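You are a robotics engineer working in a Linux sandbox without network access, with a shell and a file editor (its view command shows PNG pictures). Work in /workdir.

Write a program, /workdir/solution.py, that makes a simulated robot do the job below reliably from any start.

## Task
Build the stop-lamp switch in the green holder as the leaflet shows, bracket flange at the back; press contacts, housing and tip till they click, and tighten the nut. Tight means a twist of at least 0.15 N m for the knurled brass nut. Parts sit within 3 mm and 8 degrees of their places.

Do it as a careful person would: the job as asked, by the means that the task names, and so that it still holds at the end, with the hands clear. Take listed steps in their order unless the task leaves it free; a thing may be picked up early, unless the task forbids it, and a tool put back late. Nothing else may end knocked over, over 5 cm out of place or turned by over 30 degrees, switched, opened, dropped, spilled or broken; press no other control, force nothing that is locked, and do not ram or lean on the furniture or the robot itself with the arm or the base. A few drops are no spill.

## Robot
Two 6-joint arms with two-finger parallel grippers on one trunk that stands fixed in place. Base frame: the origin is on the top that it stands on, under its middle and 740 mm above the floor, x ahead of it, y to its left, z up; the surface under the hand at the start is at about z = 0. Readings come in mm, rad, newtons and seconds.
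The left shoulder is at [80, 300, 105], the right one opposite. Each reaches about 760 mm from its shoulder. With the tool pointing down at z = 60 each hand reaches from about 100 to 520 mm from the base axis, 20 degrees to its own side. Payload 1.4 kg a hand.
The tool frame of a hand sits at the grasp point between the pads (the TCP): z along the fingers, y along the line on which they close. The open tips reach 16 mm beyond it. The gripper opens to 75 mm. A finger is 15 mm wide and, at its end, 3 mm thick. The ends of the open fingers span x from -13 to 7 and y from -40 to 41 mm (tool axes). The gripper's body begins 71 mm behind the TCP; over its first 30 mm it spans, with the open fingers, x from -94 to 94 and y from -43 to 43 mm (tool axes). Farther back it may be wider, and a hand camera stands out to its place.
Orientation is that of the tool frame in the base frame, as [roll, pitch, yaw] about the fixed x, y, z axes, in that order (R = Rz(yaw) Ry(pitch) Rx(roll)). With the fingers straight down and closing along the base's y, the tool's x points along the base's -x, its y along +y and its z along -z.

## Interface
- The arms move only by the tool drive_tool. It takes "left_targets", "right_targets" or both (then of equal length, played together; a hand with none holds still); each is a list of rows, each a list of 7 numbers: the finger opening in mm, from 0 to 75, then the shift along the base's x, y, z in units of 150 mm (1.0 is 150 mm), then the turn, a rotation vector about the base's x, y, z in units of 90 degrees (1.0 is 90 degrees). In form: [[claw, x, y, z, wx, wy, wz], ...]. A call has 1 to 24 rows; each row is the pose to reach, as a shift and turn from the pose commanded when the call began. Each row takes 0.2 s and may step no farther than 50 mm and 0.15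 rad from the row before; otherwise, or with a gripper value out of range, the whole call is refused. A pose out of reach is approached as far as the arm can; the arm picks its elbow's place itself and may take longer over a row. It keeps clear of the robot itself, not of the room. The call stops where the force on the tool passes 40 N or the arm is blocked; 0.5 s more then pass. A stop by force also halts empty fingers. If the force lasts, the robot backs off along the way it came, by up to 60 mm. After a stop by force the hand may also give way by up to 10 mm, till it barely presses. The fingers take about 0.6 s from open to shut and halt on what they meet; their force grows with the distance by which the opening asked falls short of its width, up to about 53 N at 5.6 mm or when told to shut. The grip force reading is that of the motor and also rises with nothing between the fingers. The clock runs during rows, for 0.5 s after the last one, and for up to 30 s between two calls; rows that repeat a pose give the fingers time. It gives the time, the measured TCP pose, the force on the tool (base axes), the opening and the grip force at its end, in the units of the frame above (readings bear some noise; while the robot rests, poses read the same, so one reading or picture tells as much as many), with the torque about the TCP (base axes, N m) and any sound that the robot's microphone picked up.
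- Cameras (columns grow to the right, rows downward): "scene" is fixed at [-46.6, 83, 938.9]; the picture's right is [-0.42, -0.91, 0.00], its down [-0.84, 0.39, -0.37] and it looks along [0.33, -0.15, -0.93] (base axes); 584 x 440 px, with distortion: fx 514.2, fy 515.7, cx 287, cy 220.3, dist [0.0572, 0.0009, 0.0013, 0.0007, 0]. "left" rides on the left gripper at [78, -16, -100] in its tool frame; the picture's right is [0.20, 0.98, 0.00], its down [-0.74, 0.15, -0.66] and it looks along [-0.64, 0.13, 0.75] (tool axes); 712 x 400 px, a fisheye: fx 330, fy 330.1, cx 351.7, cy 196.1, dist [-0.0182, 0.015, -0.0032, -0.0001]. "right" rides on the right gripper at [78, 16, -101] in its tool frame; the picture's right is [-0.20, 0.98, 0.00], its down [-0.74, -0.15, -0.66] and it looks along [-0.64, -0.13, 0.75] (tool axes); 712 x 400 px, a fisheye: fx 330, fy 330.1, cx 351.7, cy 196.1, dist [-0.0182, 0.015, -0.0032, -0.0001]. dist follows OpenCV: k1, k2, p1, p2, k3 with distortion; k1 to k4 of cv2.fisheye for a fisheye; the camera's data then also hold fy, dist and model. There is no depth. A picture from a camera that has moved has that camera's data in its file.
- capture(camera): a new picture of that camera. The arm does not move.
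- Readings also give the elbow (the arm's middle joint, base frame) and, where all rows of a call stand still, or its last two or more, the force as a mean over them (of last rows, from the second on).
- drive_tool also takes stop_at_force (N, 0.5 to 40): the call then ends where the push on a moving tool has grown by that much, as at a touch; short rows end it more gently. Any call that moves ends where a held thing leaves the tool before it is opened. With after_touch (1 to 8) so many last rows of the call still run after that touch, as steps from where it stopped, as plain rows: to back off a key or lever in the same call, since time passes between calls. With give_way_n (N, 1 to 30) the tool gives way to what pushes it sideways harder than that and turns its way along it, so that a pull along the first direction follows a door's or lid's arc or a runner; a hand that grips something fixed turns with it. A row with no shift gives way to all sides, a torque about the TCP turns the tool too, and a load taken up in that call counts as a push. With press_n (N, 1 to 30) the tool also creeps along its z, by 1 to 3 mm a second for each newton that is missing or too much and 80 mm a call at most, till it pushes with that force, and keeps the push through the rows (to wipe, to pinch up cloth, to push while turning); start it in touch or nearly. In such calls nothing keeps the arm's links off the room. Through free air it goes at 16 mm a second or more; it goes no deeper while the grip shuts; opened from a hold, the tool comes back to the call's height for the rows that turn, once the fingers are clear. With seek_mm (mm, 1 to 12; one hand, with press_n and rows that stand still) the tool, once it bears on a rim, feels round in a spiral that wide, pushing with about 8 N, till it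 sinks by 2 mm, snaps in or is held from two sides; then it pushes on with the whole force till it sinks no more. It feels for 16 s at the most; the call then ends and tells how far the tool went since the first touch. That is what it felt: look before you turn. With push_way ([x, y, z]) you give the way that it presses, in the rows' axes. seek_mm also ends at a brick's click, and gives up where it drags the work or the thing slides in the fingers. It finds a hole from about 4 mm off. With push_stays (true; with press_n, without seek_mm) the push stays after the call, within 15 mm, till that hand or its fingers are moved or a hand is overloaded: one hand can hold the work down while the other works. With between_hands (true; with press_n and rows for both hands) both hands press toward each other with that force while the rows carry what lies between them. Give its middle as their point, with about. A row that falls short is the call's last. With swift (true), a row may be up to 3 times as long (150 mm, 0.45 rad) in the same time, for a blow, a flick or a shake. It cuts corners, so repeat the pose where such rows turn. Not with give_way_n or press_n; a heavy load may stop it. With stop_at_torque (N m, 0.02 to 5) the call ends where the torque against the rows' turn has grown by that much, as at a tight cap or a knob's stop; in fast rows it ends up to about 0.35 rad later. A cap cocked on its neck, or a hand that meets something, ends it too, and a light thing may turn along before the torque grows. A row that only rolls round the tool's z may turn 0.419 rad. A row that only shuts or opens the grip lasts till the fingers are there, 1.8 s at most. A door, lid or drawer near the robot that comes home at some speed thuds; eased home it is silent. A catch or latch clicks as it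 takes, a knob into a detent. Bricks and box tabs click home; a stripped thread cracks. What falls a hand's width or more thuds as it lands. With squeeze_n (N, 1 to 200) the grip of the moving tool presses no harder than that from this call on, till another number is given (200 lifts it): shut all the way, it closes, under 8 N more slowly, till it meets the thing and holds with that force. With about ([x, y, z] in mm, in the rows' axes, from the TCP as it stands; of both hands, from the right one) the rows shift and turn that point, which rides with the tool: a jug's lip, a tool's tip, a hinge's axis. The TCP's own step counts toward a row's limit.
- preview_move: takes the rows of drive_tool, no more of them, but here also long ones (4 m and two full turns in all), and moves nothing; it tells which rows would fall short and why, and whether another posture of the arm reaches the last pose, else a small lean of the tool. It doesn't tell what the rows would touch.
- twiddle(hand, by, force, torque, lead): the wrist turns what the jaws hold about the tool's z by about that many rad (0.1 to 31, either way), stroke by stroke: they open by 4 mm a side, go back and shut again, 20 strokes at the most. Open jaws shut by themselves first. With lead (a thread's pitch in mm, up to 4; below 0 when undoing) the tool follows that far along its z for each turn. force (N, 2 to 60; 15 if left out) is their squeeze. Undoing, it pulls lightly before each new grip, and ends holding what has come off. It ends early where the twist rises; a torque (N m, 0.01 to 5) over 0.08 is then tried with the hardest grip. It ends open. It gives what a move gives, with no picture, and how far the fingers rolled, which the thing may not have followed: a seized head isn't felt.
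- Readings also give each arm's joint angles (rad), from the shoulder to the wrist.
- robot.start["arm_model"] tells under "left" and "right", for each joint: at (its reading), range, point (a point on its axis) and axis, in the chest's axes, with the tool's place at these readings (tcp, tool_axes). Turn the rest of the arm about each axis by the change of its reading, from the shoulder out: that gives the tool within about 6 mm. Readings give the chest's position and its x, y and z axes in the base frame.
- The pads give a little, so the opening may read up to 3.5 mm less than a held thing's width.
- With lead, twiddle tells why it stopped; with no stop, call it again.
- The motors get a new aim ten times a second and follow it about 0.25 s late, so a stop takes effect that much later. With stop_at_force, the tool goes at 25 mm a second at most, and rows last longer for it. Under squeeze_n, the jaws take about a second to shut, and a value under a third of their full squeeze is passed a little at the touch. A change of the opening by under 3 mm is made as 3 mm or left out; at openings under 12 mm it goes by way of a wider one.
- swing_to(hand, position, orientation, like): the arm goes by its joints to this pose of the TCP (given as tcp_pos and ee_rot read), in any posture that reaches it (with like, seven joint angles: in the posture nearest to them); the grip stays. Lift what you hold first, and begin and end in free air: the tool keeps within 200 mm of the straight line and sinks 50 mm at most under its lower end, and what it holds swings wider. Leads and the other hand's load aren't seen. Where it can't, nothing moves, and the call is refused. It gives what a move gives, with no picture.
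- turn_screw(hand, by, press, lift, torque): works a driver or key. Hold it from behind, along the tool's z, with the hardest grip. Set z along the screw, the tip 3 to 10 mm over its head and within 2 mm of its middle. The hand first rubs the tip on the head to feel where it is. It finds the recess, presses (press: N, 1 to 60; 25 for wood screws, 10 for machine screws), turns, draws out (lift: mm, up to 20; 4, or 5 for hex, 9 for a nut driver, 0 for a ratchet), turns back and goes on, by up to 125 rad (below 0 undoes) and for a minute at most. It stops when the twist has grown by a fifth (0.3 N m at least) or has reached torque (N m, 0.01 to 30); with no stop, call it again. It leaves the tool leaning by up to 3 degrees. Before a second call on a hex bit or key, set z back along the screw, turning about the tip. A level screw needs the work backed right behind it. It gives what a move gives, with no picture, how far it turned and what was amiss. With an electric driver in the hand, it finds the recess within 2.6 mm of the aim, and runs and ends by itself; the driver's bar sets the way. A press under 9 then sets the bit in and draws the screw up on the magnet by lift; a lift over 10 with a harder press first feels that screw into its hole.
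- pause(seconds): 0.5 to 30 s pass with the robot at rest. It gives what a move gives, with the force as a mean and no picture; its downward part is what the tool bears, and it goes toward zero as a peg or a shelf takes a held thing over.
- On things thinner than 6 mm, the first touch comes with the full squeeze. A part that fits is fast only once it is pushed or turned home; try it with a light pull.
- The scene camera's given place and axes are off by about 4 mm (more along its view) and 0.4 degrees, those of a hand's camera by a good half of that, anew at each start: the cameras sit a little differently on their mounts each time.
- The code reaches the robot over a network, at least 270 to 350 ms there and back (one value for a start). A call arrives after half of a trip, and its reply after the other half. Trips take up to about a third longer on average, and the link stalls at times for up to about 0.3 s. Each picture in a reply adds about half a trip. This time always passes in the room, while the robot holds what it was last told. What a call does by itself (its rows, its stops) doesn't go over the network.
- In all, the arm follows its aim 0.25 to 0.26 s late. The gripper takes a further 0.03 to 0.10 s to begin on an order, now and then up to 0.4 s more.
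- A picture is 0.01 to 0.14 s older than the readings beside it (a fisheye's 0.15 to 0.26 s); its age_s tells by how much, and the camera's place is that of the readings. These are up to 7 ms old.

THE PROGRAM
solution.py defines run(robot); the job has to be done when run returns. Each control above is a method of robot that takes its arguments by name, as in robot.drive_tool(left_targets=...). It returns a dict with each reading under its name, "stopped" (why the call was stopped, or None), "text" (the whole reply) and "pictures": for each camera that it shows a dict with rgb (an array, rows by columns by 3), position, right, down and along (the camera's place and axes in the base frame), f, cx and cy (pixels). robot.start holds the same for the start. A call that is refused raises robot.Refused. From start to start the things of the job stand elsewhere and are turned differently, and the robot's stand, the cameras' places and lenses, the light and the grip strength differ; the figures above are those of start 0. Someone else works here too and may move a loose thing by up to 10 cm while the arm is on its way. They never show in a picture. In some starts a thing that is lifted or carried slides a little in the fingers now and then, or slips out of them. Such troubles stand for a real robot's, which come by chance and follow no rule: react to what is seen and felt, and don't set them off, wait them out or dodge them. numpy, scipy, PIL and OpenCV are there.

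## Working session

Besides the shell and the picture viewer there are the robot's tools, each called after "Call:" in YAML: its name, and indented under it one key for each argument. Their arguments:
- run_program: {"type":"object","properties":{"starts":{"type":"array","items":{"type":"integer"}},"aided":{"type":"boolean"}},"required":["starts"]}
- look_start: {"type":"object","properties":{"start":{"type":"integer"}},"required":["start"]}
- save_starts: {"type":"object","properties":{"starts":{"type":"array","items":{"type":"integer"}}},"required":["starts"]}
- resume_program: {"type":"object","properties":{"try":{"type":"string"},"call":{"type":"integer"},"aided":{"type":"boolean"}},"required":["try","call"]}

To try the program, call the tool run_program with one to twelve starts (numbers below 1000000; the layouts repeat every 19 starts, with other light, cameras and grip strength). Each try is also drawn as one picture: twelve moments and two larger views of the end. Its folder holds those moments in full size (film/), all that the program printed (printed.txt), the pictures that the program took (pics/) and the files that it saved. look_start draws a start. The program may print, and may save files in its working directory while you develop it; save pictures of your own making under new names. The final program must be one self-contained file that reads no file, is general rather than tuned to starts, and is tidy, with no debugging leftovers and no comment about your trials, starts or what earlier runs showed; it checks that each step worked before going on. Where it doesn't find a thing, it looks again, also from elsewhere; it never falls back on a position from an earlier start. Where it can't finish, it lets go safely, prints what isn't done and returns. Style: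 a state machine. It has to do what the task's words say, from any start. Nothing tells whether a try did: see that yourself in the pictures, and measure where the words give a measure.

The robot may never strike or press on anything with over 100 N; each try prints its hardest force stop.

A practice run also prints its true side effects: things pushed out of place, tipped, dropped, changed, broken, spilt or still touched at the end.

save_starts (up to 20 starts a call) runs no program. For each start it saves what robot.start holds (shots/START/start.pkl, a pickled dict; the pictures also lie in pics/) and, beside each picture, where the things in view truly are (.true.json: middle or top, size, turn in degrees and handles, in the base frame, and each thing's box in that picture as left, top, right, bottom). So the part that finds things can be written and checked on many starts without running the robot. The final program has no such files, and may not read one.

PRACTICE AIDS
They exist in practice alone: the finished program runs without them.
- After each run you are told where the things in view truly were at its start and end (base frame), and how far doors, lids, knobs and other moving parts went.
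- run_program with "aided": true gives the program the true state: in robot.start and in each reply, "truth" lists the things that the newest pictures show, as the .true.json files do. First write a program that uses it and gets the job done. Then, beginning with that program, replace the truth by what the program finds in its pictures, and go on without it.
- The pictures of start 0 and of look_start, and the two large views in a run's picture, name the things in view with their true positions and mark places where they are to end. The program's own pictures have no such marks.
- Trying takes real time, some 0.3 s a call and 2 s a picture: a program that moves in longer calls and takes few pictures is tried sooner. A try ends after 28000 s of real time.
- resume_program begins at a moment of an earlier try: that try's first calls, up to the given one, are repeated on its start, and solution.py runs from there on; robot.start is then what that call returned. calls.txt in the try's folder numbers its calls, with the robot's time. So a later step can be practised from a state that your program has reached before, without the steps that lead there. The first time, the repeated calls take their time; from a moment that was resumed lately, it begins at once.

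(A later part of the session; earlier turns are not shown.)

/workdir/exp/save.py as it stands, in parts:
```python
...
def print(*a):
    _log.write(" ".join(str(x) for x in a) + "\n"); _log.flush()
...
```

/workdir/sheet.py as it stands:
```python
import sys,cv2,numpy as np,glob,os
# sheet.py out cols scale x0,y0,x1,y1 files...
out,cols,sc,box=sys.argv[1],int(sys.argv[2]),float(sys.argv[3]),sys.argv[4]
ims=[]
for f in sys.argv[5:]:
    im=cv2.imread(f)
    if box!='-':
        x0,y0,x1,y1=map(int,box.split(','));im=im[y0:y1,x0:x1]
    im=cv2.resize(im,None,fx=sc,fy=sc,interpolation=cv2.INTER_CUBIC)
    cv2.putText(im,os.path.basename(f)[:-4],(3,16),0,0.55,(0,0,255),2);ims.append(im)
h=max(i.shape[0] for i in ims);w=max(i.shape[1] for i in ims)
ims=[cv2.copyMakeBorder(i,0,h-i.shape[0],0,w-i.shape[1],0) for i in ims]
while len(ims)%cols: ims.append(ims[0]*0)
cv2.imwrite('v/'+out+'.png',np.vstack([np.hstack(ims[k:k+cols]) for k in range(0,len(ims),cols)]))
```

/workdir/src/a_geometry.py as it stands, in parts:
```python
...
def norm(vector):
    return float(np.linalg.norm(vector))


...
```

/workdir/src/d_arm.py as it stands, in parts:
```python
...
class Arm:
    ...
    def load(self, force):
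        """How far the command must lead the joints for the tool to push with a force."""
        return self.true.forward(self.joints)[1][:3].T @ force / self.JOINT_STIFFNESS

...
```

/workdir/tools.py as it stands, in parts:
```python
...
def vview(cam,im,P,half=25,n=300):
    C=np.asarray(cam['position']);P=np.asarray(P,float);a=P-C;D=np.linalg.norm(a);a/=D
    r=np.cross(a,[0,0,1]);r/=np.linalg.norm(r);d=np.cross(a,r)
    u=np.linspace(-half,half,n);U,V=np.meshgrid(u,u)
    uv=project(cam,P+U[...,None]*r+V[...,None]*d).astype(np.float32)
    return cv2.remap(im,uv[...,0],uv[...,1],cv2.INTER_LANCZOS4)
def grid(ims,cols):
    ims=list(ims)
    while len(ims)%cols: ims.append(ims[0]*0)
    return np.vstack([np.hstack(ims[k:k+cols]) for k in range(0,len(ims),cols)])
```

```bash
cd /workdir && cat src/i_job.py; cat exp/cfg.py; ls runs/007_start0 runs/007_start0/ck runs/007_start0/snap; ls start0 start0/pics
```

```text
# ---------------------------------------------------------------------------- the leaflet

class Step:
    """One part of the leaflet: its seat on its host and the gates that it passes on the way there.

    A gate is a height on the part's axis and a point of another thing that it has to meet.
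    """

    def __init__(self, name, kind, host, seat, gates, drop=0.0, push=0.0, squeeze=25):
        self.name, self.kind, self.host, self.seat, self.gates = name, KINDS[kind], host, seat, gates
        self.drop, self.push, self.squeeze = drop, push, squeeze


PLUNGER_TOP, NECK_TOP = ("plunger", (0, 0, 41)), ("housing", (0, 0, 51))
STEPS = [
    Step("base", "base", "holder", (0, 0, 11), [(0, "holder", (0, 0, 23))], drop=1.5),
    Step("right contact", "contact", "base", (0, -8.95, 2.4), [(0, "base", (0, -8.95, 18.9))], push=28, squeeze=50),
    Step("left contact", "contact", "base", (0, 8.95, 2.4), [(0, "base", (0, 8.95, 18.9))], push=28, squeeze=50),
    Step("spring", "spring", "base", (0, 0, 18.9), [(0, "base", (0, 0, 28))], drop=4.5),
    Step("slider", "slider", "spring", (0, 0, 7), [(0, "spring", (0, 0, 13.9))], drop=1.5),
    Step("plunger", "plunger", "slider", (0, 0, 9.4), [(0, "slider", (0, 0, 15.9))]),
    Step("housing", "housing", "base", (0, 0, 14.4), [(0, *PLUNGER_TOP), (33, *PLUNGER_TOP), (0, "base", (0, 0, 18.9))],
         push=28, squeeze=50),
    Step("bracket", "bracket", "housing", (0, 0, 34.9), [(0, *PLUNGER_TOP), (0, *NECK_TOP)], drop=1.5),
    Step("washer", "washer", "housing", (0, 0, 36.9), [(0, *PLUNGER_TOP), (0, *NECK_TOP)], drop=6),
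    Step("nut", "nut", "housing", (0, 0, 49.5), [(0, *PLUNGER_TOP), (0, *NECK_TOP)]),
    Step("tip", "tip", "plunger", (0, 0, 34), [(0, *PLUNGER_TOP)], push=28, squeeze=40)]
SEARCH_ORDER = ["housing", "tip", "base", "right contact", "left contact", "slider", "bracket", "nut",
                "plunger", "spring", "washer"]


# ---------------------------------------------------------------------------- the job

class Job:
    """The state machine. Each state is a method that returns the next state."""

    MOST_TRIES = 8

    def __init__(self, robot):
        self.bench = Bench(robot)
        self.todo, self.done = list(STEPS), []
        self.tries = 0
        self.hold = self.target = self.grip = None
        self.watching = False

    def run(self, state=None):
        state = state or self.set_up
        while state is not None:
            checkpoint(self, state)  # dev
            try:
                state = state()
            except (Stopped, Trouble) as trouble:
                print(f"{self.step.name}: {trouble}")
                state = self.recover

    @property
    def step(self):
        return self.todo[0]

    # ------------------------------------------------------------------------ states

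    def set_up(self):
        bench = self.bench
        fit_mounts(bench)
        above = bench.look_from_above()
        bench.put("holder", HOLDER, holder_candidates(above)[0][1])
        self.map_floor([above, View(bench.robot.start["pictures"]["scene"])])
        self.views = []
        for arm in (bench.left, bench.right):
            views = calibrate(bench, arm)
            if len(views) < 4:
                raise Trouble("the hand cameras don't find the holder")
            self.map_floor(views)
            self.views += views + sweep(bench, arm)
            if arm is bench.left:
                bench.go(arm, bench.parking(arm))
        return self.survey

    def survey(self):
        bench, views = self.bench, self.views
        self.map_floor(views)
        for name in ("rack", "stand"):
            place = locate_fixture(bench, views, name)
            if place is not None:
                bench.put(name, KINDS[name].shape, place)
        for step in sorted(STEPS, key=lambda step: SEARCH_ORDER.index(step.name)):
            place = locate(bench, views, step.kind, step.name)
            if place is not None:
                bench.put(step.name, step.kind.shape, place)
        self.map_floor([])
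        self.views, bench.ceiling = [], 45
        return self.next_part

    def next_part(self):
        self.tries = 0
        return self.find if self.todo else self.finish

    def find(self):
        """Makes sure that the step's part has a known pose."""
        bench, step = self.bench, self.step
        self.tries += 1
        if self.tries > self.MOST_TRIES:
            return self.finish
        if step.name not in bench.things:
            self.search()
        return self.plan

    def plan(self):
        """Chooses the hand, the grip and whether the part has to be put down on the way."""
        bench, step = self.bench, self.step
        source = Site(step.name, step.kind, bench.things[step.name][1], 26, taking=True)
        seat = self.seat_site()
        cost, holds = cheapest_move(bench, bench.right, source, [seat])
        for arm in (bench.right, bench.left):
            if cost > STOPOVER_COST + 3:
                other = cheapest_move(bench, arm, source, stopovers(bench, arm, seat), cost)
                cost, holds = min((cost, holds), other, key=lambda move: move[0])
        if holds is None:
            raise Trouble("no grip fits")
        self.hold, self.target = holds[0], None if holds[1].site is seat else holds[1].site
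        note("plan", round(cost, 2), *[show_hold(bench, hold) for hold in holds])  # dev
        return self.take

    def take(self):
        bench, step, hold, arm = self.bench, self.step, self.hold, self.hold.arm
        arm.grip = hold.opening
        self.approach(arm, hold.tool, hold.site.lift)
        top = carry(hold.place, step.kind.corners)[:, 2].max() - carry(hold.tool, FINGER_ENDS)[:, 2].min()
        for lift in (top + 5, 0, 0):
            place = self.sight(arm)
            if place is None:
                del bench.things[step.name]
                self.withdraw(arm)
                return self.find
            bench.put(step.name, step.kind.shape, place)
            tool = place @ hold.twin @ hold.grip.pose
            if norm(gap(tool, hold.tool) * [1, 1, 1, 25, 25, 25]) > 6:
                self.withdraw(arm)
                return self.find
            arm.glide(shifted(tool, lift * Z))
            arm.trim(shifted(tool, lift * Z))
            note("take", lift, show(gap(shifted(tool, lift * Z), arm.tool)))  # dev
        arm.set_grip(0, squeeze_n=step.squeeze)
        note("shut", arm.opening, hold.grip.width, arm.reply[arm.side + "_gripper_force"])  # dev
        bench.held[arm.side] = (step.kind.shape, inverse(arm.tool) @ place @ hold.twin)
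        del bench.things[step.name]
        arm.glide(shifted(arm.tool, hold.site.lift * Z))
        if not self.weigh(arm, [bench.look(arm)]):
            raise Trouble("it didn't come up with the fingers")
        return self.carry

    def carry(self):
        """Chooses how to set the part down, with the grip that the hand really has."""
        bench, arm = self.bench, self.hold.arm
        grip, seat = Grip(inverse(bench.held[arm.side][1]), self.hold.grip.width), self.seat_site()
        for sites in (lambda: [self.target or seat], lambda: stopovers(bench, arm, seat)):
            holds = cheapest(bench, [(site.onward, [ends]) for site in sites()
                                     for ends in site.holds(arm, [grip]).values()])[1]
            if holds is not None:
                self.hold = holds[0]
                note("carry", show_hold(bench, self.hold))  # dev
                return self.align if self.hold.site is seat else self.put_down
        raise Trouble("there is no way to set it down")

    def put_down(self):
        bench, step, hold, arm = self.bench, self.step, self.hold, self.hold.arm
        self.approach(arm, hold.tool, hold.site.lift)
        self.weigh(arm, [bench.look(arm)])
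        self.move_part(shifted(hold.place, 5 * Z), trim=True)
        self.sink([shifted(hold.place, rise * Z) for rise in (3, 1.5, 0, -1.5, -3) if rise >= hold.drop - 3 * (not hold.drop)])
        self.let_go(hold.place)
        return self.find

    def align(self):
        bench, step, hold = self.bench, self.step, self.hold
        self.approach(bench.right, hold.tool, hold.site.lift)
        busy = [bench.right.reach(shifted(hold.tool, lift * Z)) for lift in (hold.site.lift, 0)] + [bench.right.joints]
        posture = watch_posture(bench, step.kind.shape, shifted(hold.place, hold.site.lift * Z), busy)
        self.watching = posture is not None and (posture is bench.left.joints or bench.go(bench.left, posture))
        for above in (9, 3.5):
            self.observe()
            rise, place = self.gates()[0]
            self.move_part(shifted(place, above * Z), trim=True)
        return self.insert

    def insert(self):
        step, hold, arm = self.step, self.hold, self.bench.right
        last = None
        for index, (rise, place) in enumerate(self.gates()):
            if last is not None and last - rise > 5:
                if not self.sink([shifted(place, above * Z) for above in np.arange(3, last - rise, 3.5)[::-1]]):
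                    raise Trouble("it jams on the way in")
            if last is None or last - rise > 5:
                self.observe()
                place = self.gates()[index][1]
                self.move_part(shifted(place, 2 * Z), trim=True)
            if not self.sink([shifted(place, -below * Z) for below in (0, 1.5, 3) if below < rise - 1]):
                raise Trouble("it jams at the entry")
            last = rise - 3
        seat = self.seat() @ hold.twin
        end = hold.drop or -2.5
        self.sink([shifted(seat, rise * Z) for rise in np.arange(end, last, 2)[::-1]])
        note("sunk to", show(gap(self.part(), seat)))  # dev
        return self.press if step.push else self.release

    def press(self):
        step, arm = self.step, self.bench.right
        rest = arm.command
        for force in np.arange(4, step.push + 1, 4):
            command = rest + arm.load(-force * Z)
            arm.send([(arm.command + command) / 2, command, command, command])
            note("press", force, arm.force, show(gap(self.part(), self.seat() @ self.hold.twin)), heard(arm.reply))  # dev
            if "click" in heard(arm.reply):
                break
        arm.send([rest + share * (arm.command - rest) for share in (0.75, 0.5, 0.25, 0, 0)])
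        return self.release

    def release(self):
        self.let_go(self.seat())
        return self.check

    def check(self):
        bench, step = self.bench, self.step
        views = self.watch()
        seat = self.seat()
        fit = fit_thing(views, step.kind.shape, seat, stiffness(2.5, self.spreads(0.06)), bench.near(seat[:3, 3], 60, (step.name,)))
        note("check", round(fit.agreement, 2), fit.count, show(gap(fit.pose, seat)), show_pose(bench, fit.pose))  # dev
        snap(self, views, [(step.kind.shape, fit.pose)])  # dev
        bench.put(step.name, step.kind.shape, fit.pose)
        self.done.append(self.todo.pop(0).name)
        return self.next_part

    def recover(self):
        return self.finish

    def finish(self):
        return None

    # ------------------------------------------------------------------------ looking

    def map_floor(self, views):
        bench = self.bench
        for view in views:
            bench.floor.carve(view)
        for thing in bench.things.values():
            bench.floor.explain(*thing)
        bench.floor.update(bench.holder[0, 3] + 50)

    def search(self):
        bench, step = self.bench, self.step
        views = []
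        for arm in (bench.right, bench.left):
            arm.grip = 14.0
            views += sweep(bench, arm)
            place = locate(bench, views, step.kind, step.name, any_rest=True)
            if place is not None:
                bench.put(step.name, step.kind.shape, place)
                return
        raise Trouble("it is nowhere to be seen")

    def sight(self, arm):
        """The pose of the step's part in a new picture, if it still lies about where it lay."""
        bench, step = self.bench, self.step
        view, old = bench.look(arm), bench.things[step.name][1]
        register(bench, view)
        finder = Finder(bench, view, step.kind, step.name, carry(old, step.kind.centre), 5)
        score, place = finder.judge(finder.slide(old)[1])
        middle = carry(place, step.kind.centre)
        place = shifted(place, view.at_height(view.project(middle), carry(old, step.kind.centre)[2]) - middle)
        note("sight", round(score, 2), show(gap(place, old)))  # dev
        snap(self, [view], [(step.kind.shape, place)])  # dev
        return place if score > 0.45 else None

    def spreads(self, tilt):
        return [tilt, tilt, tilt if self.step.kind.fold else 0.002]

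    def weigh(self, arm, views):
        """Measures how the part sits in the fingers; False if it isn't there."""
        bench, step = self.bench, self.step
        tool, place = arm.tool, arm.tool @ bench.held[arm.side][1]
        firmness = stiffness([2, 0.6, 2], [0.02, 0.05, 0.02], tool[:3, :3])
        fit = fit_thing(views, step.kind.shape, place, firmness, bench.near(place[:3, 3], 90))
        note("weigh", len(views), round(fit.agreement, 2), fit.count, show(gap(inverse(tool) @ fit.pose, inverse(tool) @ place)), arm.opening)  # dev
        snap(self, views, [(step.kind.shape, fit.pose)])  # dev
        bench.held[arm.side] = (step.kind.shape, inverse(tool) @ fit.pose)
        return fit.agreement > 0.35

    def watch(self):
        """Pictures of the holder from the right hand and, if it is there, from the left."""
        bench, views = self.bench, []
        for arm in (bench.right, bench.left)[:1 + self.watching]:
            view = bench.look(arm)
            if register(bench, view, ("holder",)) or arm is bench.right:
                views.append(view)
        return views

    def observe(self):
        """Measures the held part and the parts that it has to meet."""
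        bench, step = self.bench, self.step
        views = self.watch()
        for name in {step.host} | {gate[1] for gate in step.gates}:
            if name != "holder":
                shape, place = bench.things[name]
                others = bench.near(place[:3, 3], 90, (name,)) + bench.loads()
                fit = fit_thing(views, shape, place, stiffness([0.4, 0.4, 0.2], 0.01), others, NARROW)
                note("host", name, round(fit.agreement, 2), fit.count, show(gap(fit.pose, place)))  # dev
                bench.put(name, shape, fit.pose)
        if not self.weigh(bench.right, views):
            raise Trouble("it isn't between the fingers")

    # ------------------------------------------------------------------------ where the part belongs

    def seat(self):
        """The pose in which the step's part belongs, on its host as that stands."""
        things = self.bench.things
        frame = things["housing" if "housing" in self.done else "base" if self.done else "holder"][1]
        yaw = heading(self.bench.holder[:3, 0])
        yaw += wrap(heading(frame[:3, 0]) - yaw, np.pi)
        return pose(self.point_of(self.step.host, self.step.seat), turn(Z * yaw))

    def point_of(self, name, point):
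        return carry(self.bench.things[name][1], point)

    def gates(self):
        """For each gate, how far above the seat the part meets it, and the part's pose there."""
        seat, result = self.seat(), []
        for height, name, point in self.step.gates:
            place = pose(self.point_of(name, point) - height * Z, seat[:3, :3])
            result.append((place[2, 3] - seat[2, 3], place @ (self.hold.twin if self.hold else np.eye(4))))
        return result

    def seat_site(self):
        step, seat = self.step, self.seat()
        rise = self.point_of(*step.gates[0][1:])[2] - seat[2, 3]
        return Site(step.name, step.kind, seat, rise + 9, step.drop, lean_cost=3 if step.push else 1.5)

    # ------------------------------------------------------------------------ moving

    def part(self):
        arm = self.hold.arm
        return arm.tool @ self.bench.held[arm.side][1]

    def approach(self, arm, tool, lift):
        """Goes through free air to a posture well above a pose of the tool."""
        bench, over = self.bench, arm.reach(shifted(tool, lift * Z))
        rise = max(14, bench.ceiling + 16 - carry(shifted(tool, lift * Z), FINGER_ENDS)[:, 2].min())
        goal = None if over is None else bench.raised(arm, over, rise)
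        if goal is None or not bench.go(arm, goal):
            raise Trouble("the way there is blocked")

    def withdraw(self, arm, least=0):
        """Lifts the hand straight up, clear of what stands round it."""
        bench = self.bench
        ends = carry(arm.tool, FINGER_ENDS)
        tops = [carry(place, np.vstack(shape.corners))[:, 2].max()
                for shape, place in bench.near(ends.mean(axis=0), 25, ("mast",))]
        rise = max([bench.ceiling] + tops) + 12 - ends[:, 2].min()
        arm.glide(shifted(arm.tool, max(rise, least) * Z))

    def move_part(self, place, trim=False):
        arm = self.hold.arm
        seat = self.bench.held[arm.side][1]
        arm.glide(place @ inverse(seat))
        if trim:
            arm.trim(place @ inverse(seat), seat[:3, 3])
        note("move", show(gap(place, self.part())), arm.force, heard(arm.reply))  # dev

    def sink(self, places):
        """Lowers the part through some poses; False where something holds it up."""
        arm = self.hold.arm
        for place in places:
            self.move_part(place)
            lag = self.part()[2, 3] - place[2, 3]
            if lag > 1.3:
                return False
        return True

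    def let_go(self, place):
        bench, arm = self.bench, self.hold.arm
        arm.set_grip(self.hold.opening)
        del bench.held[arm.side]
        bench.put(self.step.name, self.step.kind.shape, place)
        self.withdraw(arm, 15)


def heard(reply):
    return " ".join(line for line in reply["text"].splitlines() if "sound" in line or "click" in line)


def run(robot):
    Job(robot).run()
resume = "/workdir/runs/007_start0/ck/0068_base_find.pkl"
def hook(job):
    b = job.bench; a = b.right
    T = b.holder @ pose([0, 0, 122], FINGERS_DOWN @ turn(Z * 1.0)); q = a.reach(T)
    b.go(a, q); a.glide(shifted(T, -6 * Z)); r = turn(-Z * heading(T[:3, 3] - a.base))
    def raw(tag, rows, n, **kw):
        first = a.tool; out = []
        for k in range(n):
            a.take(b.robot.drive_tool(right_targets=[[14.0, *(np.array(r[:3]) / 150), *(np.array(r[3:] or (0, 0, 0)) / (np.pi / 2))] for r in rows], **kw))
            out.append(r @ (carry(a.tool, 16 * Z) - carry(first, 16 * Z)))
        note(tag, "t", a.reply["t"])
        for j in range(3): note("   ", " ".join("%.1f" % v for v in np.array(out)[:, j]))
    raw("z.15", [(0, 0, -0.15)], 36)
    raw("z.3", [(0, 0, -0.3)], 24)
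    raw("z.45", [(0, 0, -0.45)], 20)
    raw("z.7", [(0, 0, -0.7)], 12)
    raw("press", [(0, 0, 0)], 6, press_n=2, push_way=[0, 0, -1])
    note(a.reply["text"][-300:])
    raise Done()
runs/007_start0:
calls.txt
ck
film
film.png
log.txt
pics
printed.txt
snap
solution.py

runs/007_start0/ck:
0000_base_set_up.pkl
0068_base_find.pkl
0068_base_next_part.pkl
0068_base_plan.pkl
0068_base_survey.pkl
0068_base_take.pkl
0093_base_carry.pkl
0093_base_put_down.pkl
0106_base_find.pkl
0106_base_plan.pkl
0106_base_take.pkl
0124_base_carry.pkl
0124_base_put_down.pkl
0138_base_find.pkl
0138_base_plan.pkl
0138_base_take.pkl
0163_base_carry.pkl
0163_base_put_down.pkl
0178_base_find.pkl
0178_base_plan.pkl
0178_base_take.pkl
0203_base_carry.pkl
0203_base_put_down.pkl
0217_base_find.pkl
0217_base_plan.pkl
0217_base_take.pkl
0240_base_carry.pkl
0240_base_put_down.pkl
0250_base_find.pkl
0250_base_plan.pkl
0250_base_take.pkl
0275_base_carry.pkl
0275_base_put_down.pkl
0289_base_find.pkl
0289_base_plan.pkl
0289_base_take.pkl
0313_base_align.pkl
0313_base_carry.pkl
0328_base_insert.pkl
0339_base_release.pkl
0341_base_check.pkl
0342_rightcontact_find.pkl
0342_rightcontact_next_part.pkl
0342_rightcontact_plan.pkl
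0342_rightcontact_take.pkl
0367_rightcontact_finish.pkl
0367_rightcontact_recover.pkl

runs/007_start0/snap:
0070_base_take.jpg
0070_base_take.pkl
0077_base_take.jpg
0077_base_take.pkl
0084_base_take.jpg
0084_base_take.pkl
0093_base_take.jpg
0093_base_take.pkl
0096_base_put_down.jpg
0096_base_put_down.pkl
0108_base_take.jpg
0108_base_take.pkl
0113_base_take.jpg
0113_base_take.pkl
0115_base_take.jpg
0115_base_take.pkl
0124_base_take.jpg
0124_base_take.pkl
0126_base_put_down.jpg
0126_base_put_down.pkl
0140_base_take.jpg
0140_base_take.pkl
0147_base_take.jpg
0147_base_take.pkl
0154_base_take.jpg
0154_base_take.pkl
0163_base_take.jpg
0163_base_take.pkl
0165_base_put_down.jpg
0165_base_put_down.pkl
0180_base_take.jpg
0180_base_take.pkl
0187_base_take.jpg
0187_base_take.pkl
0194_base_take.jpg
0194_base_take.pkl
0203_base_take.jpg
0203_base_take.pkl
0205_base_put_down.jpg
0205_base_put_down.pkl
0219_base_take.jpg
0219_base_take.pkl
0226_base_take.jpg
0226_base_take.pkl
0231_base_take.jpg
0231_base_take.pkl
0240_base_take.jpg
0240_base_take.pkl
0242_base_put_down.jpg
0242_base_put_down.pkl
0252_base_take.jpg
0252_base_take.pkl
0259_base_take.jpg
0259_base_take.pkl
0266_base_take.jpg
0266_base_take.pkl
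0275_base_take.jpg
0275_base_take.pkl
0277_base_put_down.jpg
0277_base_put_down.pkl
0291_base_take.jpg
0291_base_take.pkl
0297_base_take.jpg
0297_base_take.pkl
0304_base_take.jpg
0304_base_take.pkl
0313_base_take.jpg
0313_base_take.pkl
0315_base_align.jpg
0315_base_align.pkl
0322_base_align.jpg
0322_base_align.pkl
0329_base_insert.jpg
0329_base_insert.pkl
0342_base_check.jpg
0342_base_check.pkl
0344_rightcontact_take.jpg
0344_rightcontact_take.pkl
0351_rightcontact_take.jpg
0351_rightcontact_take.pkl
0358_rightcontact_take.jpg
0358_rightcontact_take.pkl
0367_rightcontact_take.jpg
0367_rightcontact_take.pkl
start0:
pics

start0/pics:
000_left.json
000_left.png
000_right.json
000_right.png
000_scene.json
000_scene.png
```

View /workdir/start0/pics/000_scene.png

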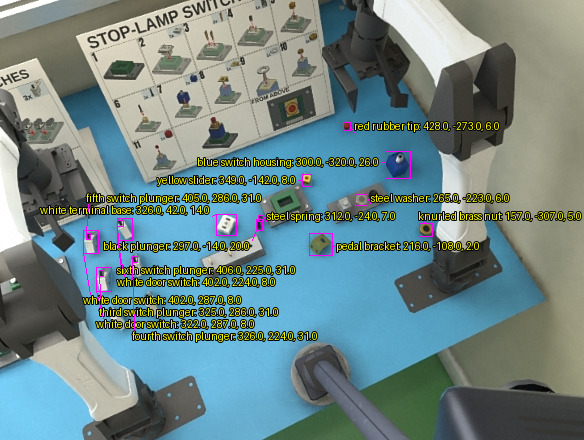

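```bash
cd /workdir && ls -t v | head -40; python3 -c "
import json
d=json.load(open('shots/0/pics/000_scene.true.json'))
for t in d['things']: print(t)
"; tail -60 runs/007_start0/log.txt | cut -c1-200
```

```text
a.png
b.png
f1.png
f0.png
tops.png
z1.png
z0.png
sc16.png
sc12.png
sc8.png
sc4.png
sc0.png
{'name': 'white terminal base', 'centre': [326.0, 42.0, 14.0], 'size': [34.0, 28.0, 28.0], 'yaw': -48.0, 'tilt': 0, 'foot_top_z': [0.0, 28.0], 'box': [216, 214, 236, 235]}
{'name': 'steel spring', 'centre': [312.0, -24.0, 7.0], 'size': [8.0, 8.0, 14.0], 'yaw': 172.0, 'tilt': 0, 'foot_top_z': [0.0, 14.0], 'box': [258, 215, 263, 221]}
{'name': 'yellow slider', 'centre': [349.0, -142.0, 8.0], 'size': [15.0, 15.0, 16.0], 'yaw': -131.0, 'tilt': 0, 'foot_top_z': [0.0, 16.0], 'box': [302, 174, 311, 186]}
{'name': 'black plunger', 'centre': [297.0, -14.0, 20.0], 'size': [11.0, 11.0, 41.0], 'yaw': -107.0, 'tilt': 0, 'foot_top_z': [0.0, 41.0], 'box': [256, 219, 262, 230]}
{'name': 'pedal bracket', 'centre': [216.0, -108.0, 2.0], 'size': [26.0, 32.0, 22.0], 'yaw': 18.0, 'tilt': 34, 'foot_top_z': [-17.0, 20.0], 'box': [309, 233, 332, 255]}
{'name': 'steel washer', 'centre': [265.0, -223.0, 6.0], 'size': [23.0, 24.0, 2.0], 'yaw': -98.0, 'tilt': 0, 'foot_top_z': [5.0, 7.0], 'box': [355, 194, 367, 205]}
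{'name': 'blue switch housing', 'centre': [300.0, -320.0, 26.0], 'size': [34.0, 28.0, 51.0], 'yaw': 179.0, 'tilt': 0, 'foot_top_z': [0.0, 51.0], 'box': [385, 151, 410, 178]}
{'name': 'knurled brass nut', 'centre': [157.0, -307.0, 5.0], 'size': [23.0, 24.0, 9.0], 'yaw': -72.0, 'tilt': 0, 'foot_top_z': [0.0, 9.0], 'box': [419, 223, 432, 236]}
{'name': 'red rubber tip', 'centre': [428.0, -273.0, 6.0], 'size': [14.0, 14.0, 12.0], 'yaw': 157.0, 'tilt': 0, 'foot_top_z': [0.0, 12.0], 'box': [343, 122, 350, 130]}
{'name': 'fifth switch plunger', 'centre': [405.0, 286.0, 31.0], 'handles': [[409.0, 285.0, 35.0]], 'moves': 'slides', 'axis': [-0.64, 0.23, -0.73], 'now': 0.0, 'shut_open': [0.0, 8.0], 'box': [86, 233, 90, 239]}
{'name': 'white door switch', 'centre': [402.0, 287.0, 8.0], 'size': [45.0, 18.0, 28.0], 'yaw': -20.0, 'tilt': 43, 'foot_top_z': [-18.0, 33.0], 'box': [83, 230, 98, 253]}
{'name': 'sixth switch plunger', 'centre': [406.0, 225.0, 31.0], 'handles': [[409.0, 225.0, 35.0]], 'moves': 'slides', 'axis': [-0.68, -0.08, -0.73], 'now': 0.0, 'shut_open': [0.0, 8.0], 'box': [117, 220, 123, 226]}
{'name': 'third switch plunger', 'centre': [325.0, 286.0, 31.0], 'handles': [[329.0, 285.0, 35.0]], 'moves': 'slides', 'axis': [-0.64, 0.23, -0.73], 'now': 0.0, 'shut_open': [0.0, 8.0], 'box': [99, 270, 103, 276]}
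{'name': 'white door switch', 'centre': [402.0, 224.0, 8.0], 'size': [45.0, 18.0, 28.0], 'yaw': 7.0, 'tilt': 43, 'foot_top_z': [-18.0, 33.0], 'box': [117, 218, 132, 240]}
{'name': 'white door switch', 'centre': [322.0, 287.0, 8.0], 'size': [45.0, 18.0, 28.0], 'yaw': -20.0, 'tilt': 43, 'foot_top_z': [-18.0, 33.0], 'box': [96, 267, 111, 291]}
{'name': 'fourth switch plunger', 'centre': [326.0, 224.0, 31.0], 'handles': [[330.0, 223.0, 35.0]], 'moves': 'slides', 'axis': [-0.68, 0.05, -0.73], 'now': 0.0, 'shut_open': [0.0, 8.0], 'box': [132, 256, 137, 262]}
[297] EXTRA capture {'taken': ''}
[297] register right 1 0.81 850 (0.4 0.0 1.5 | -0.3 0.3 -0.3)
[297] sight 0.73 (-0.6 1.6 0.0 | 1.0 -0.0 -0.1)
[303] take 0 (-0.4 0.4 0.6 | 0.2 0.3 -0.2)
[304] EXTRA capture {'taken': ''}
[304] register right 1 0.82 688 (0.6 -0.3 -0.1 | 0.1 0.3 0.1)
[304] sight 0.62 (0.4 0.2 -0.0 | -0.5 -0.2 -0.3)
[310] take 0 (-0.3 -0.5 0.3 | 0.0 0.0 0.2)
[311] shut 27.5 28.1 26.5
[313] EXTRA capture {'taken': ''}
[313] weigh 1 0.41 238 (-1.1 -0.6 2.3 | -0.0 -1.8 -1.1) 27.5
[313] == carry base t=602 cpu=61
[313] carry {right <0.0 0.0 11.0 t0 y-180> c0.2 lean2 close179 w28.1 open33.1 drop1.0 tip[ 0.2 -0.2 12.9]}
[313] == align base t=602 cpu=61
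[315] EXTRA capture {'taken': ''}
[315] register right 1 0.95 460 (0.5 0.1 -0.9 | 0.1 0.0 -0.1)
[315] weigh 1 0.61 240 (1.8 0.2 -1.7 | -0.6 0.7 1.2) 27.5
[321] move (0.2 1.4 1.2 | 0.1 -0.1 0.1) [2.5 2.7 0.3] 
[322] EXTRA capture {'taken': ''}
[322] register right 1 0.91 426 (0.6 -0.1 -0.1 | -0.1 0.2 -0.1)
[322] weigh 1 0.69 241 (0.9 -0.1 -1.0 | 0.1 0.8 0.5) 27.5
[328] move (-2.4 -1.2 -2.0 | -0.3 0.2 0.2) [ 1.7  1.9 -0.6] 
[328] == insert base t=635 cpu=65
[329] EXTRA capture {'taken': ''}
[329] register right 1 0.94 415 (-0.4 0.4 0.3 | -0.1 -0.2 0.2)
[329] weigh 1 0.69 243 (0.6 -0.1 -0.6 | 0.3 0.6 0.2) 27.5
[334] move (-0.2 -0.2 0.4 | 0.1 0.1 -0.1) [ 3.5  3.2 -0.4] 
[335] move (0.1 0.0 -0.2 | 0.0 0.1 -0.0) [1.7 2.3 0. ] 
[336] move (-0.6 -0.1 -0.0 | -0.2 0.1 0.1) [0.1 0.2 1.6] 
[337] move (0.3 -0.0 0.2 | 0.1 0.0 -0.1) [-0.9 -0.1  1.7] 
[338] move (0.2 0.7 -0.3 | 0.0 -0.2 0.1) [1.6 3.  6.3] 
[339] move (0.4 0.4 -1.9 | 0.2 -0.1 -0.1) [-2.2 -0.4  4.9] 
[339] sunk to (-0.4 -0.4 6.9 | -0.2 0.1 0.1)
[339] == release base t=651 cpu=66
[341] == check base t=655 cpu=66
[342] EXTRA capture {'taken': ''}
[342] register right 1 0.93 498 (-0.4 -0.3 -0.6 | 0.1 0.1 0.0)
[342] check 0.4 230 (0.4 -0.4 -0.7 | -2.3 0.9 0.9) <0.4 -0.4 10.3 t3 y1>
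[342] == next_part rightcontact t=655 cpu=66
[342] == find rightcontact t=655 cpu=66
[342] == plan rightcontact t=655 cpu=66
[342] plan 0.01 {right <-55.0 138.7 5.9 t0 y180> c0.0 lean0 close180 w9.6 open18.6 drop0.0 tip[ 0.  -0.8 20. ]} {right <0.6 -9.3 13.1 t0 y-179> c0.0 lean0 close-179 w9.6 open14.6 drop0.0 tip[ 0.  -0.8
[342] == take rightcontact t=655 cpu=66
[344] EXTRA capture {'taken': ''}
[344] register right 1 0.85 343 (-0.9 0.4 -1.2 | -0.2 -0.0 0.2)
[344] sight 0.78 (0.2 1.1 0.0 | -0.0 -0.2 -1.3)
[350] take 13.014473527464904 (1.1 0.4 2.2 | -0.0 -0.7 0.4)
[351] EXTRA capture {'taken': ''}
[351] register right 2 0.82 335 (0.6 1.5 0.1 | -0.2 0.1 -0.0)
[351] sight 0.8 (-0.0 0.9 -0.0 | 0.1 0.2 1.0)
[357] take 0 (-0.4 0.2 1.3 | -0.3 0.2 -0.3)
[358] EXTRA capture {'taken': ''}
[358] register right 1 0.79 270 (0.9 -0.1 -0.3 | -0.3 0.1 -0.1)
[358] sight 0.81 (0.1 0.1 0.0 | 0.0 0.1 0.2)
[364] take 0 (0.3 0.1 0.6 | -0.2 -0.1 -0.1)
[365] shut 8.4 9.6 52.3
[367] EXTRA capture {'taken': ''}
[367] weigh 1 0.21 73 (0.5 0.0 0.0 | -0.0 1.6 0.0) 8.4
[367] == recover rightcontact t=700 cpu=67
[367] == finish rightcontact t=700 cpu=67
```

```bash
cd /workdir && ls runs/004_start0/pics | tr '\n' ' '; cat tools.py | head -60
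```

```text
000_left.json 000_left.png 000_right.json 000_right.png 000_scene.json 000_scene.png 002_right.json 002_right.png 005_right.json 005_right.png 007_right.json 007_right.png 010_right.json 010_right.png 012_right.json 012_right.png 014_right.json 014_right.png 017_right.json 017_right.png 019_right.json 019_right.png 022_right.json 022_right.png 024_right.json 024_right.png 027_right.json 027_right.png 029_right.json 029_right.png 032_right.json 032_right.png 034_right.json 034_right.png 037_right.json 037_right.png 039_right.json 039_right.png 042_right.json 042_right.png 044_right.json 044_right.png 047_right.json 047_right.png 049_right.json 049_right.png 051_right.json 051_right.png 054_right.json 054_right.png 058_right.json 058_right.png 066_right.json 066_right.png 080_right.json 080_right.png 089_right.json 089_right.png 103_right.json 103_right.png 112_right.json 112_right.png 125_right.json 125_right.png 132_right.json 132_right.png 136_right.json 136_right.png 138_right.json 138_right.png 141_right.json 141_right.png 145_left.json 145_left.png 148_left.json 148_left.png 149_right.json 149_right.png 151_left.json 151_left.png 152_right.json 152_right.png 154_left.json 154_left.png 155_right.json 155_right.png 158_left.json 158_left.png 159_right.json 159_right.png 161_left.json 161_left.png 162_right.json 162_right.png 165_left.json 165_left.png 166_right.json 166_right.png 168_left.json 168_left.png 169_right.json 169_right.png 173_left.json 173_left.png 175_left.json 175_left.png 177_left.json 177_left.png 179_left.json 179_left.png 181_left.json 181_left.png 184_left.json 184_left.png 186_left.json 186_left.png 188_left.json 188_left.png 190_left.json 190_left.png 192_left.json 192_left.png import cv2,numpy as np,json,pickle
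def project(cam,P):
    P=np.asarray(P,float); d=P-np.asarray(cam['position'])
    x=d@np.asarray(cam['right']); y=d@np.asarray(cam['down']); z=d@np.asarray(cam['along'])
    k=cam['dist']
    if cam['model']=='fisheye':
        r=np.hypot(x,y)+1e-9; t=np.arctan2(r,z); t2=t*t
        td=t*(1+t2*(k[0]+t2*(k[1]+t2*(k[2]+t2*k[3]))))
        a,b=td*x/r,td*y/r
    else:
        x=x/z;y=y/z;r2=x*x+y*y; g=1+r2*(k[0]+r2*(k[1]+r2*k[4]))
        a=x*g+2*k[2]*x*y+k[3]*(r2+2*x*x); b=y*g+k[2]*(r2+2*y*y)+2*k[3]*x*y
    return np.stack([cam['f']*a+cam['cx'],cam['fy']*b+cam['cy']],-1)
def top(cam,im,x0,x1,y0,y1,z=0,s=1.0):
    X,Y=np.meshgrid(np.arange(x1,x0,-1/s),np.arange(y1,y0,-1/s),indexing='ij')
    uv=project(cam,np.stack([X,Y,np.full_like(X,z)],-1)).astype(np.float32)
    return cv2.remap(im,uv[...,0],uv[...,1],cv2.INTER_CUBIC)
def load(p):
    cam=json.load(open(p+'.json')); return cam,cv2.imread(p+'.png')
def vview(cam,im,P,half=25,n=300):
    C=np.asarray(cam['position']);P=np.asarray(P,float);a=P-C;D=np.linalg.norm(a);a/=D
    r=np.cross(a,[0,0,1]);r/=np.linalg.norm(r);d=np.cross(a,r)
    u=np.linspace(-half,half,n);U,V=np.meshgrid(u,u)
    uv=project(cam,P+U[...,None]*r+V[...,None]*d).astype(np.float32)
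    return cv2.remap(im,uv[...,0],uv[...,1],cv2.INTER_LANCZOS4)
def grid(ims,cols):
    ims=list(ims)
    while len(ims)%cols: ims.append(ims[0]*0)
    return np.vstack([np.hstack(ims[k:k+cols]) for k in range(0,len(ims),cols)])
```

```bash
cd /workdir && python3 sheet.py a 5 1 - runs/007_start0/snap/0329*.jpg runs/007_start0/snap/0342*.jpg runs/007_start0/snap/0344*.jpg runs/007_start0/snap/0358*.jpg runs/007_start0/snap/0367*.jpg
```

```text
(no output)
```

View /workdir/v/a.png

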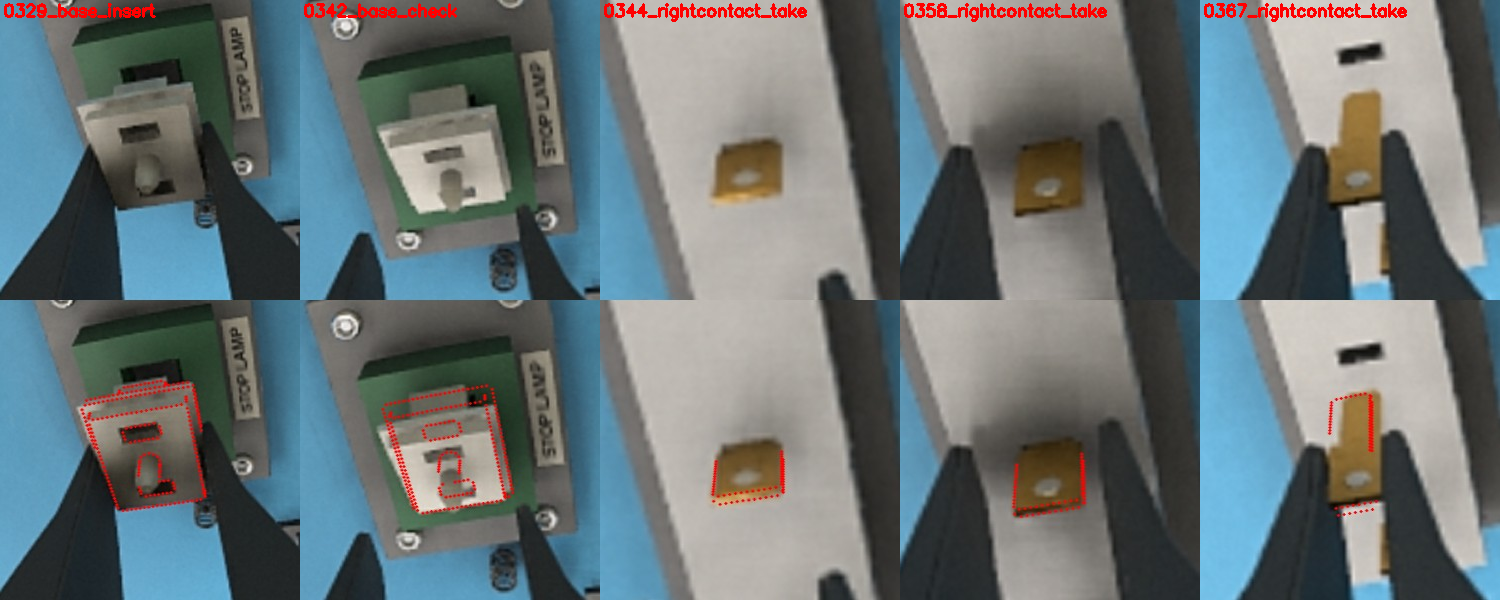

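```bash
cd /workdir && python3 - <<'E'
import pickle
s,log=pickle.load(open('runs/004_start0/log.pkl','rb'))
print([ (i,l[0] if isinstance(l,tuple) else l.get('tag')) for i,l in enumerate(log)][:200])
E
python3 sheet.py a 4 0.55 - runs/004_start0/pics/0{44,47,49,51,54}_right.png runs/004_start0/pics/1{32,36,38,41}_right.png runs/004_start0/pics/1{88,90,92}_left.png
```

```text
[(0, 'cal'), (1, 'cal'), (2, 'cal'), (3, 'cal'), (4, 'cal'), (5, 'cal'), (6, 'cal'), (7, 'cal'), (8, 'cal'), (9, 'cal'), (10, 'cal'), (11, 'cal'), (12, 'cal'), (13, 'cal'), (14, 'cal'), (15, 'cal'), (16, 'cal'), (17, 'cal'), (18, 'cal'), (19, 'cal'), (20, 'cal'), (21, 'cal'), (22, 'fr'), (23, 'fr'), (24, 'fr0'), (25, 'fr0'), (26, 'fr0'), (27, 'fr0'), (28, 'fr0'), (29, 'fr0'), (30, 'fr0'), (31, 'fr0'), (32, 'fr0'), (33, 'fr0'), (34, 'fr0'), (35, 'fr0'), (36, 'fr0'), (37, 'fr0'), (38, 'fr0'), (39, 'fr0'), (40, 'fr0'), (41, 'fr1'), (42, 'fr1'), (43, 'fr1'), (44, 'fr1'), (45, 'fr1'), (46, 'fr1'), (47, 'fr1'), (48, 'fr1'), (49, 'fr1'), (50, 'fr1'), (51, 'fr1'), (52, 'fr1'), (53, 'fr1'), (54, 'fr1'), (55, 'fr1'), (56, 'fr1'), (57, 'fr1'), (58, 'fr2'), (59, 'fr2'), (60, 'fr2'), (61, 'fr2'), (62, 'fr2'), (63, 'fr2'), (64, 'fr2'), (65, 'fr2'), (66, 'fr2'), (67, 'fr2'), (68, 'fr2'), (69, 'fr2'), (70, 'fr2'), (71, 'fr2'), (72, 'fr2'), (73, 'fr2'), (74, 'fr2'), (75, 'frz'), (76, 'frz'), (77, 'frz'), (78, 'frz'), (79, 'frz'), (80, 'frz'), (81, 'frz'), (82, 'leaf'), (83, 'leaf'), (84, ''), (85, ''), (86, 'lf'), (87, 'fing'), (88, 'fing'), (89, 'fing'), (90, 'fing'), (91, 'fing'), (92, 'fing'), (93, 'fing'), (94, ''), (95, 'cal'), (96, 'cal'), (97, 'cal'), (98, 'cal'), (99, 'cal'), (100, 'cal'), (101, 'cal'), (102, 'cal'), (103, 'cal'), (104, 'cal')]
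```

View /workdir/v/a.png

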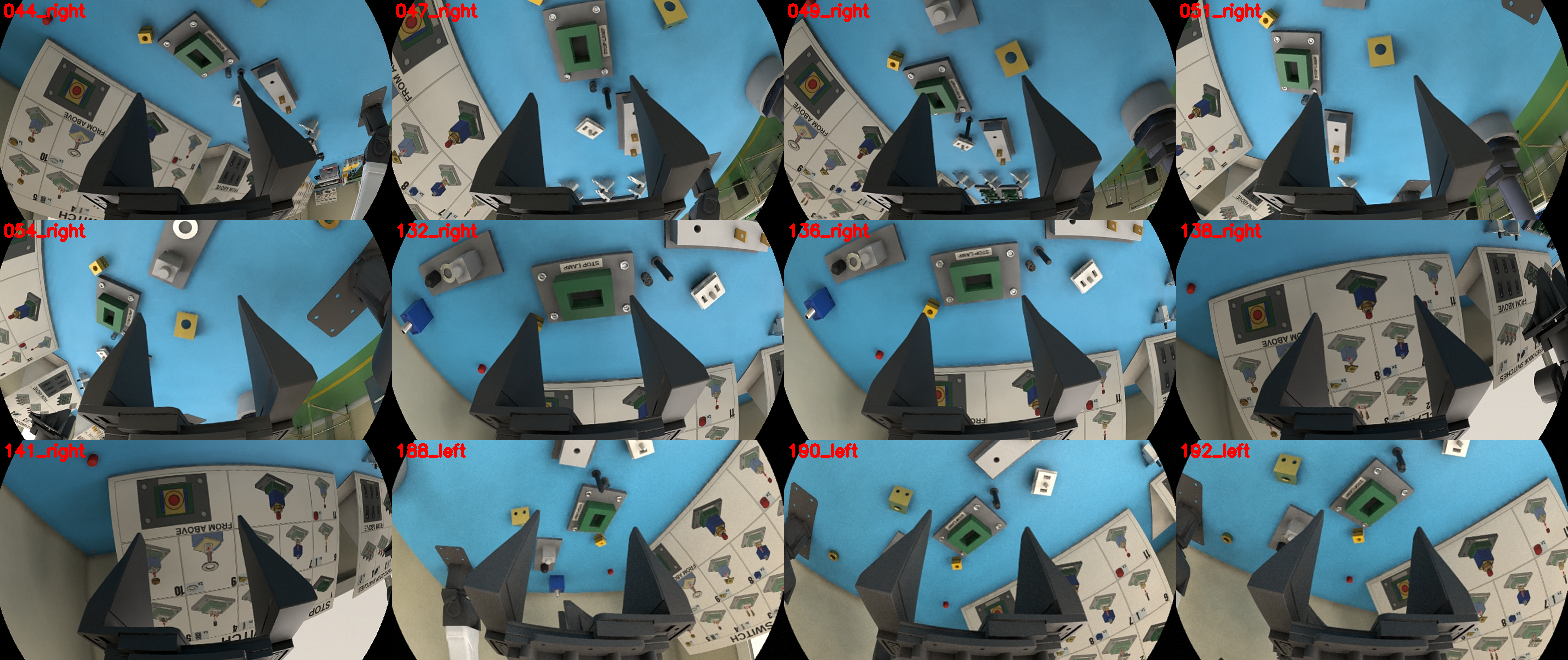

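```bash
cd /workdir && python3 - <<'E'
from tools import *
import glob
ims=[]
for p in ['runs/004_start0/pics/138_right','runs/004_start2/pics/138_right','runs/004_start3/pics/138_right','runs/004_start2/pics/141_right']:
    try: cam,im=load(p)
    except Exception as e: print(e); continue
    ims.append(vview(cam,im,[520,-60,120],half=150,n=700))
cv2.imwrite('v/a.png',grid(ims,2))
E
```

```text
[Errno 2] No such file or directory: 'runs/004_start2/pics/138_right.json'
[Errno 2] No such file or directory: 'runs/004_start2/pics/141_right.json'
```

View /workdir/v/a.png

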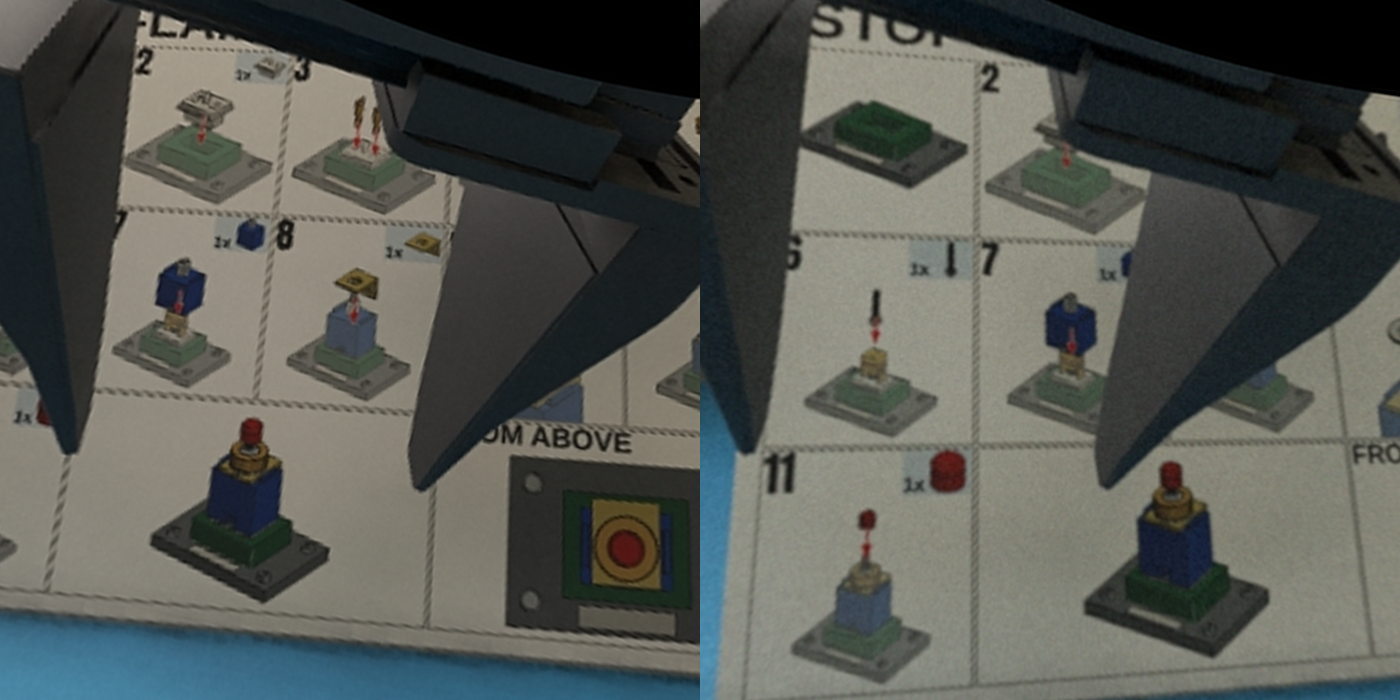

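```bash
cd /workdir && python3 - <<'E'
import cv2,numpy as np
from tools import *
ims=[]
def crop(p,u,v,h,rot=True):
    im=cv2.imread(p+'.png'); M=np.array([[-500/(2*h),0,250+u*500/(2*h)],[0,-500/(2*h),250+v*500/(2*h)]])
    o=cv2.warpAffine(im,M,(500,500),flags=cv2.INTER_LANCZOS4); return np.uint8((o*1.6).clip(0,255))
cam,im=load('runs/004_start0/pics/138_right'); a=vview(cam,im,[520,-60,120],half=150,n=700)
def sub(p,px,py,h):
    cam,im=load(p);P=np.array([520,-60,120.]);C=np.asarray(cam['position']);a=P-C;a/=np.linalg.norm(a);r=np.cross(a,[0,0,1]);r/=np.linalg.norm(r);d=np.cross(a,r)
    Q=P+(px/700-.5)*300*r+(py/700-.5)*300*d
    return np.uint8((vview(cam,im,Q,half=h,n=500)*1.6).clip(0,255))
ims=[sub('runs/004_start0/pics/138_right',245,510,45),sub('runs/004_start0/pics/138_right',365,160,30),sub('runs/004_start0/pics/138_right',175,330,32),
sub('runs/004_start3/pics/138_right',475,560,45),sub('runs/004_start3/pics/138_right',175,370,32),sub('runs/004_start3/pics/138_right',165,610,38)]
cv2.imwrite('v/a.png',grid(ims,3))
E
cat runs/007_start0/printed.txt; grep -n "" runs/007_start0/calls.txt | tail -3
```

```text
right contact: it didn't come up with the fingers
365:365 697.0 s drive_tool
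366:366 699.6 s drive_tool
367:367 700.0 s capture
```

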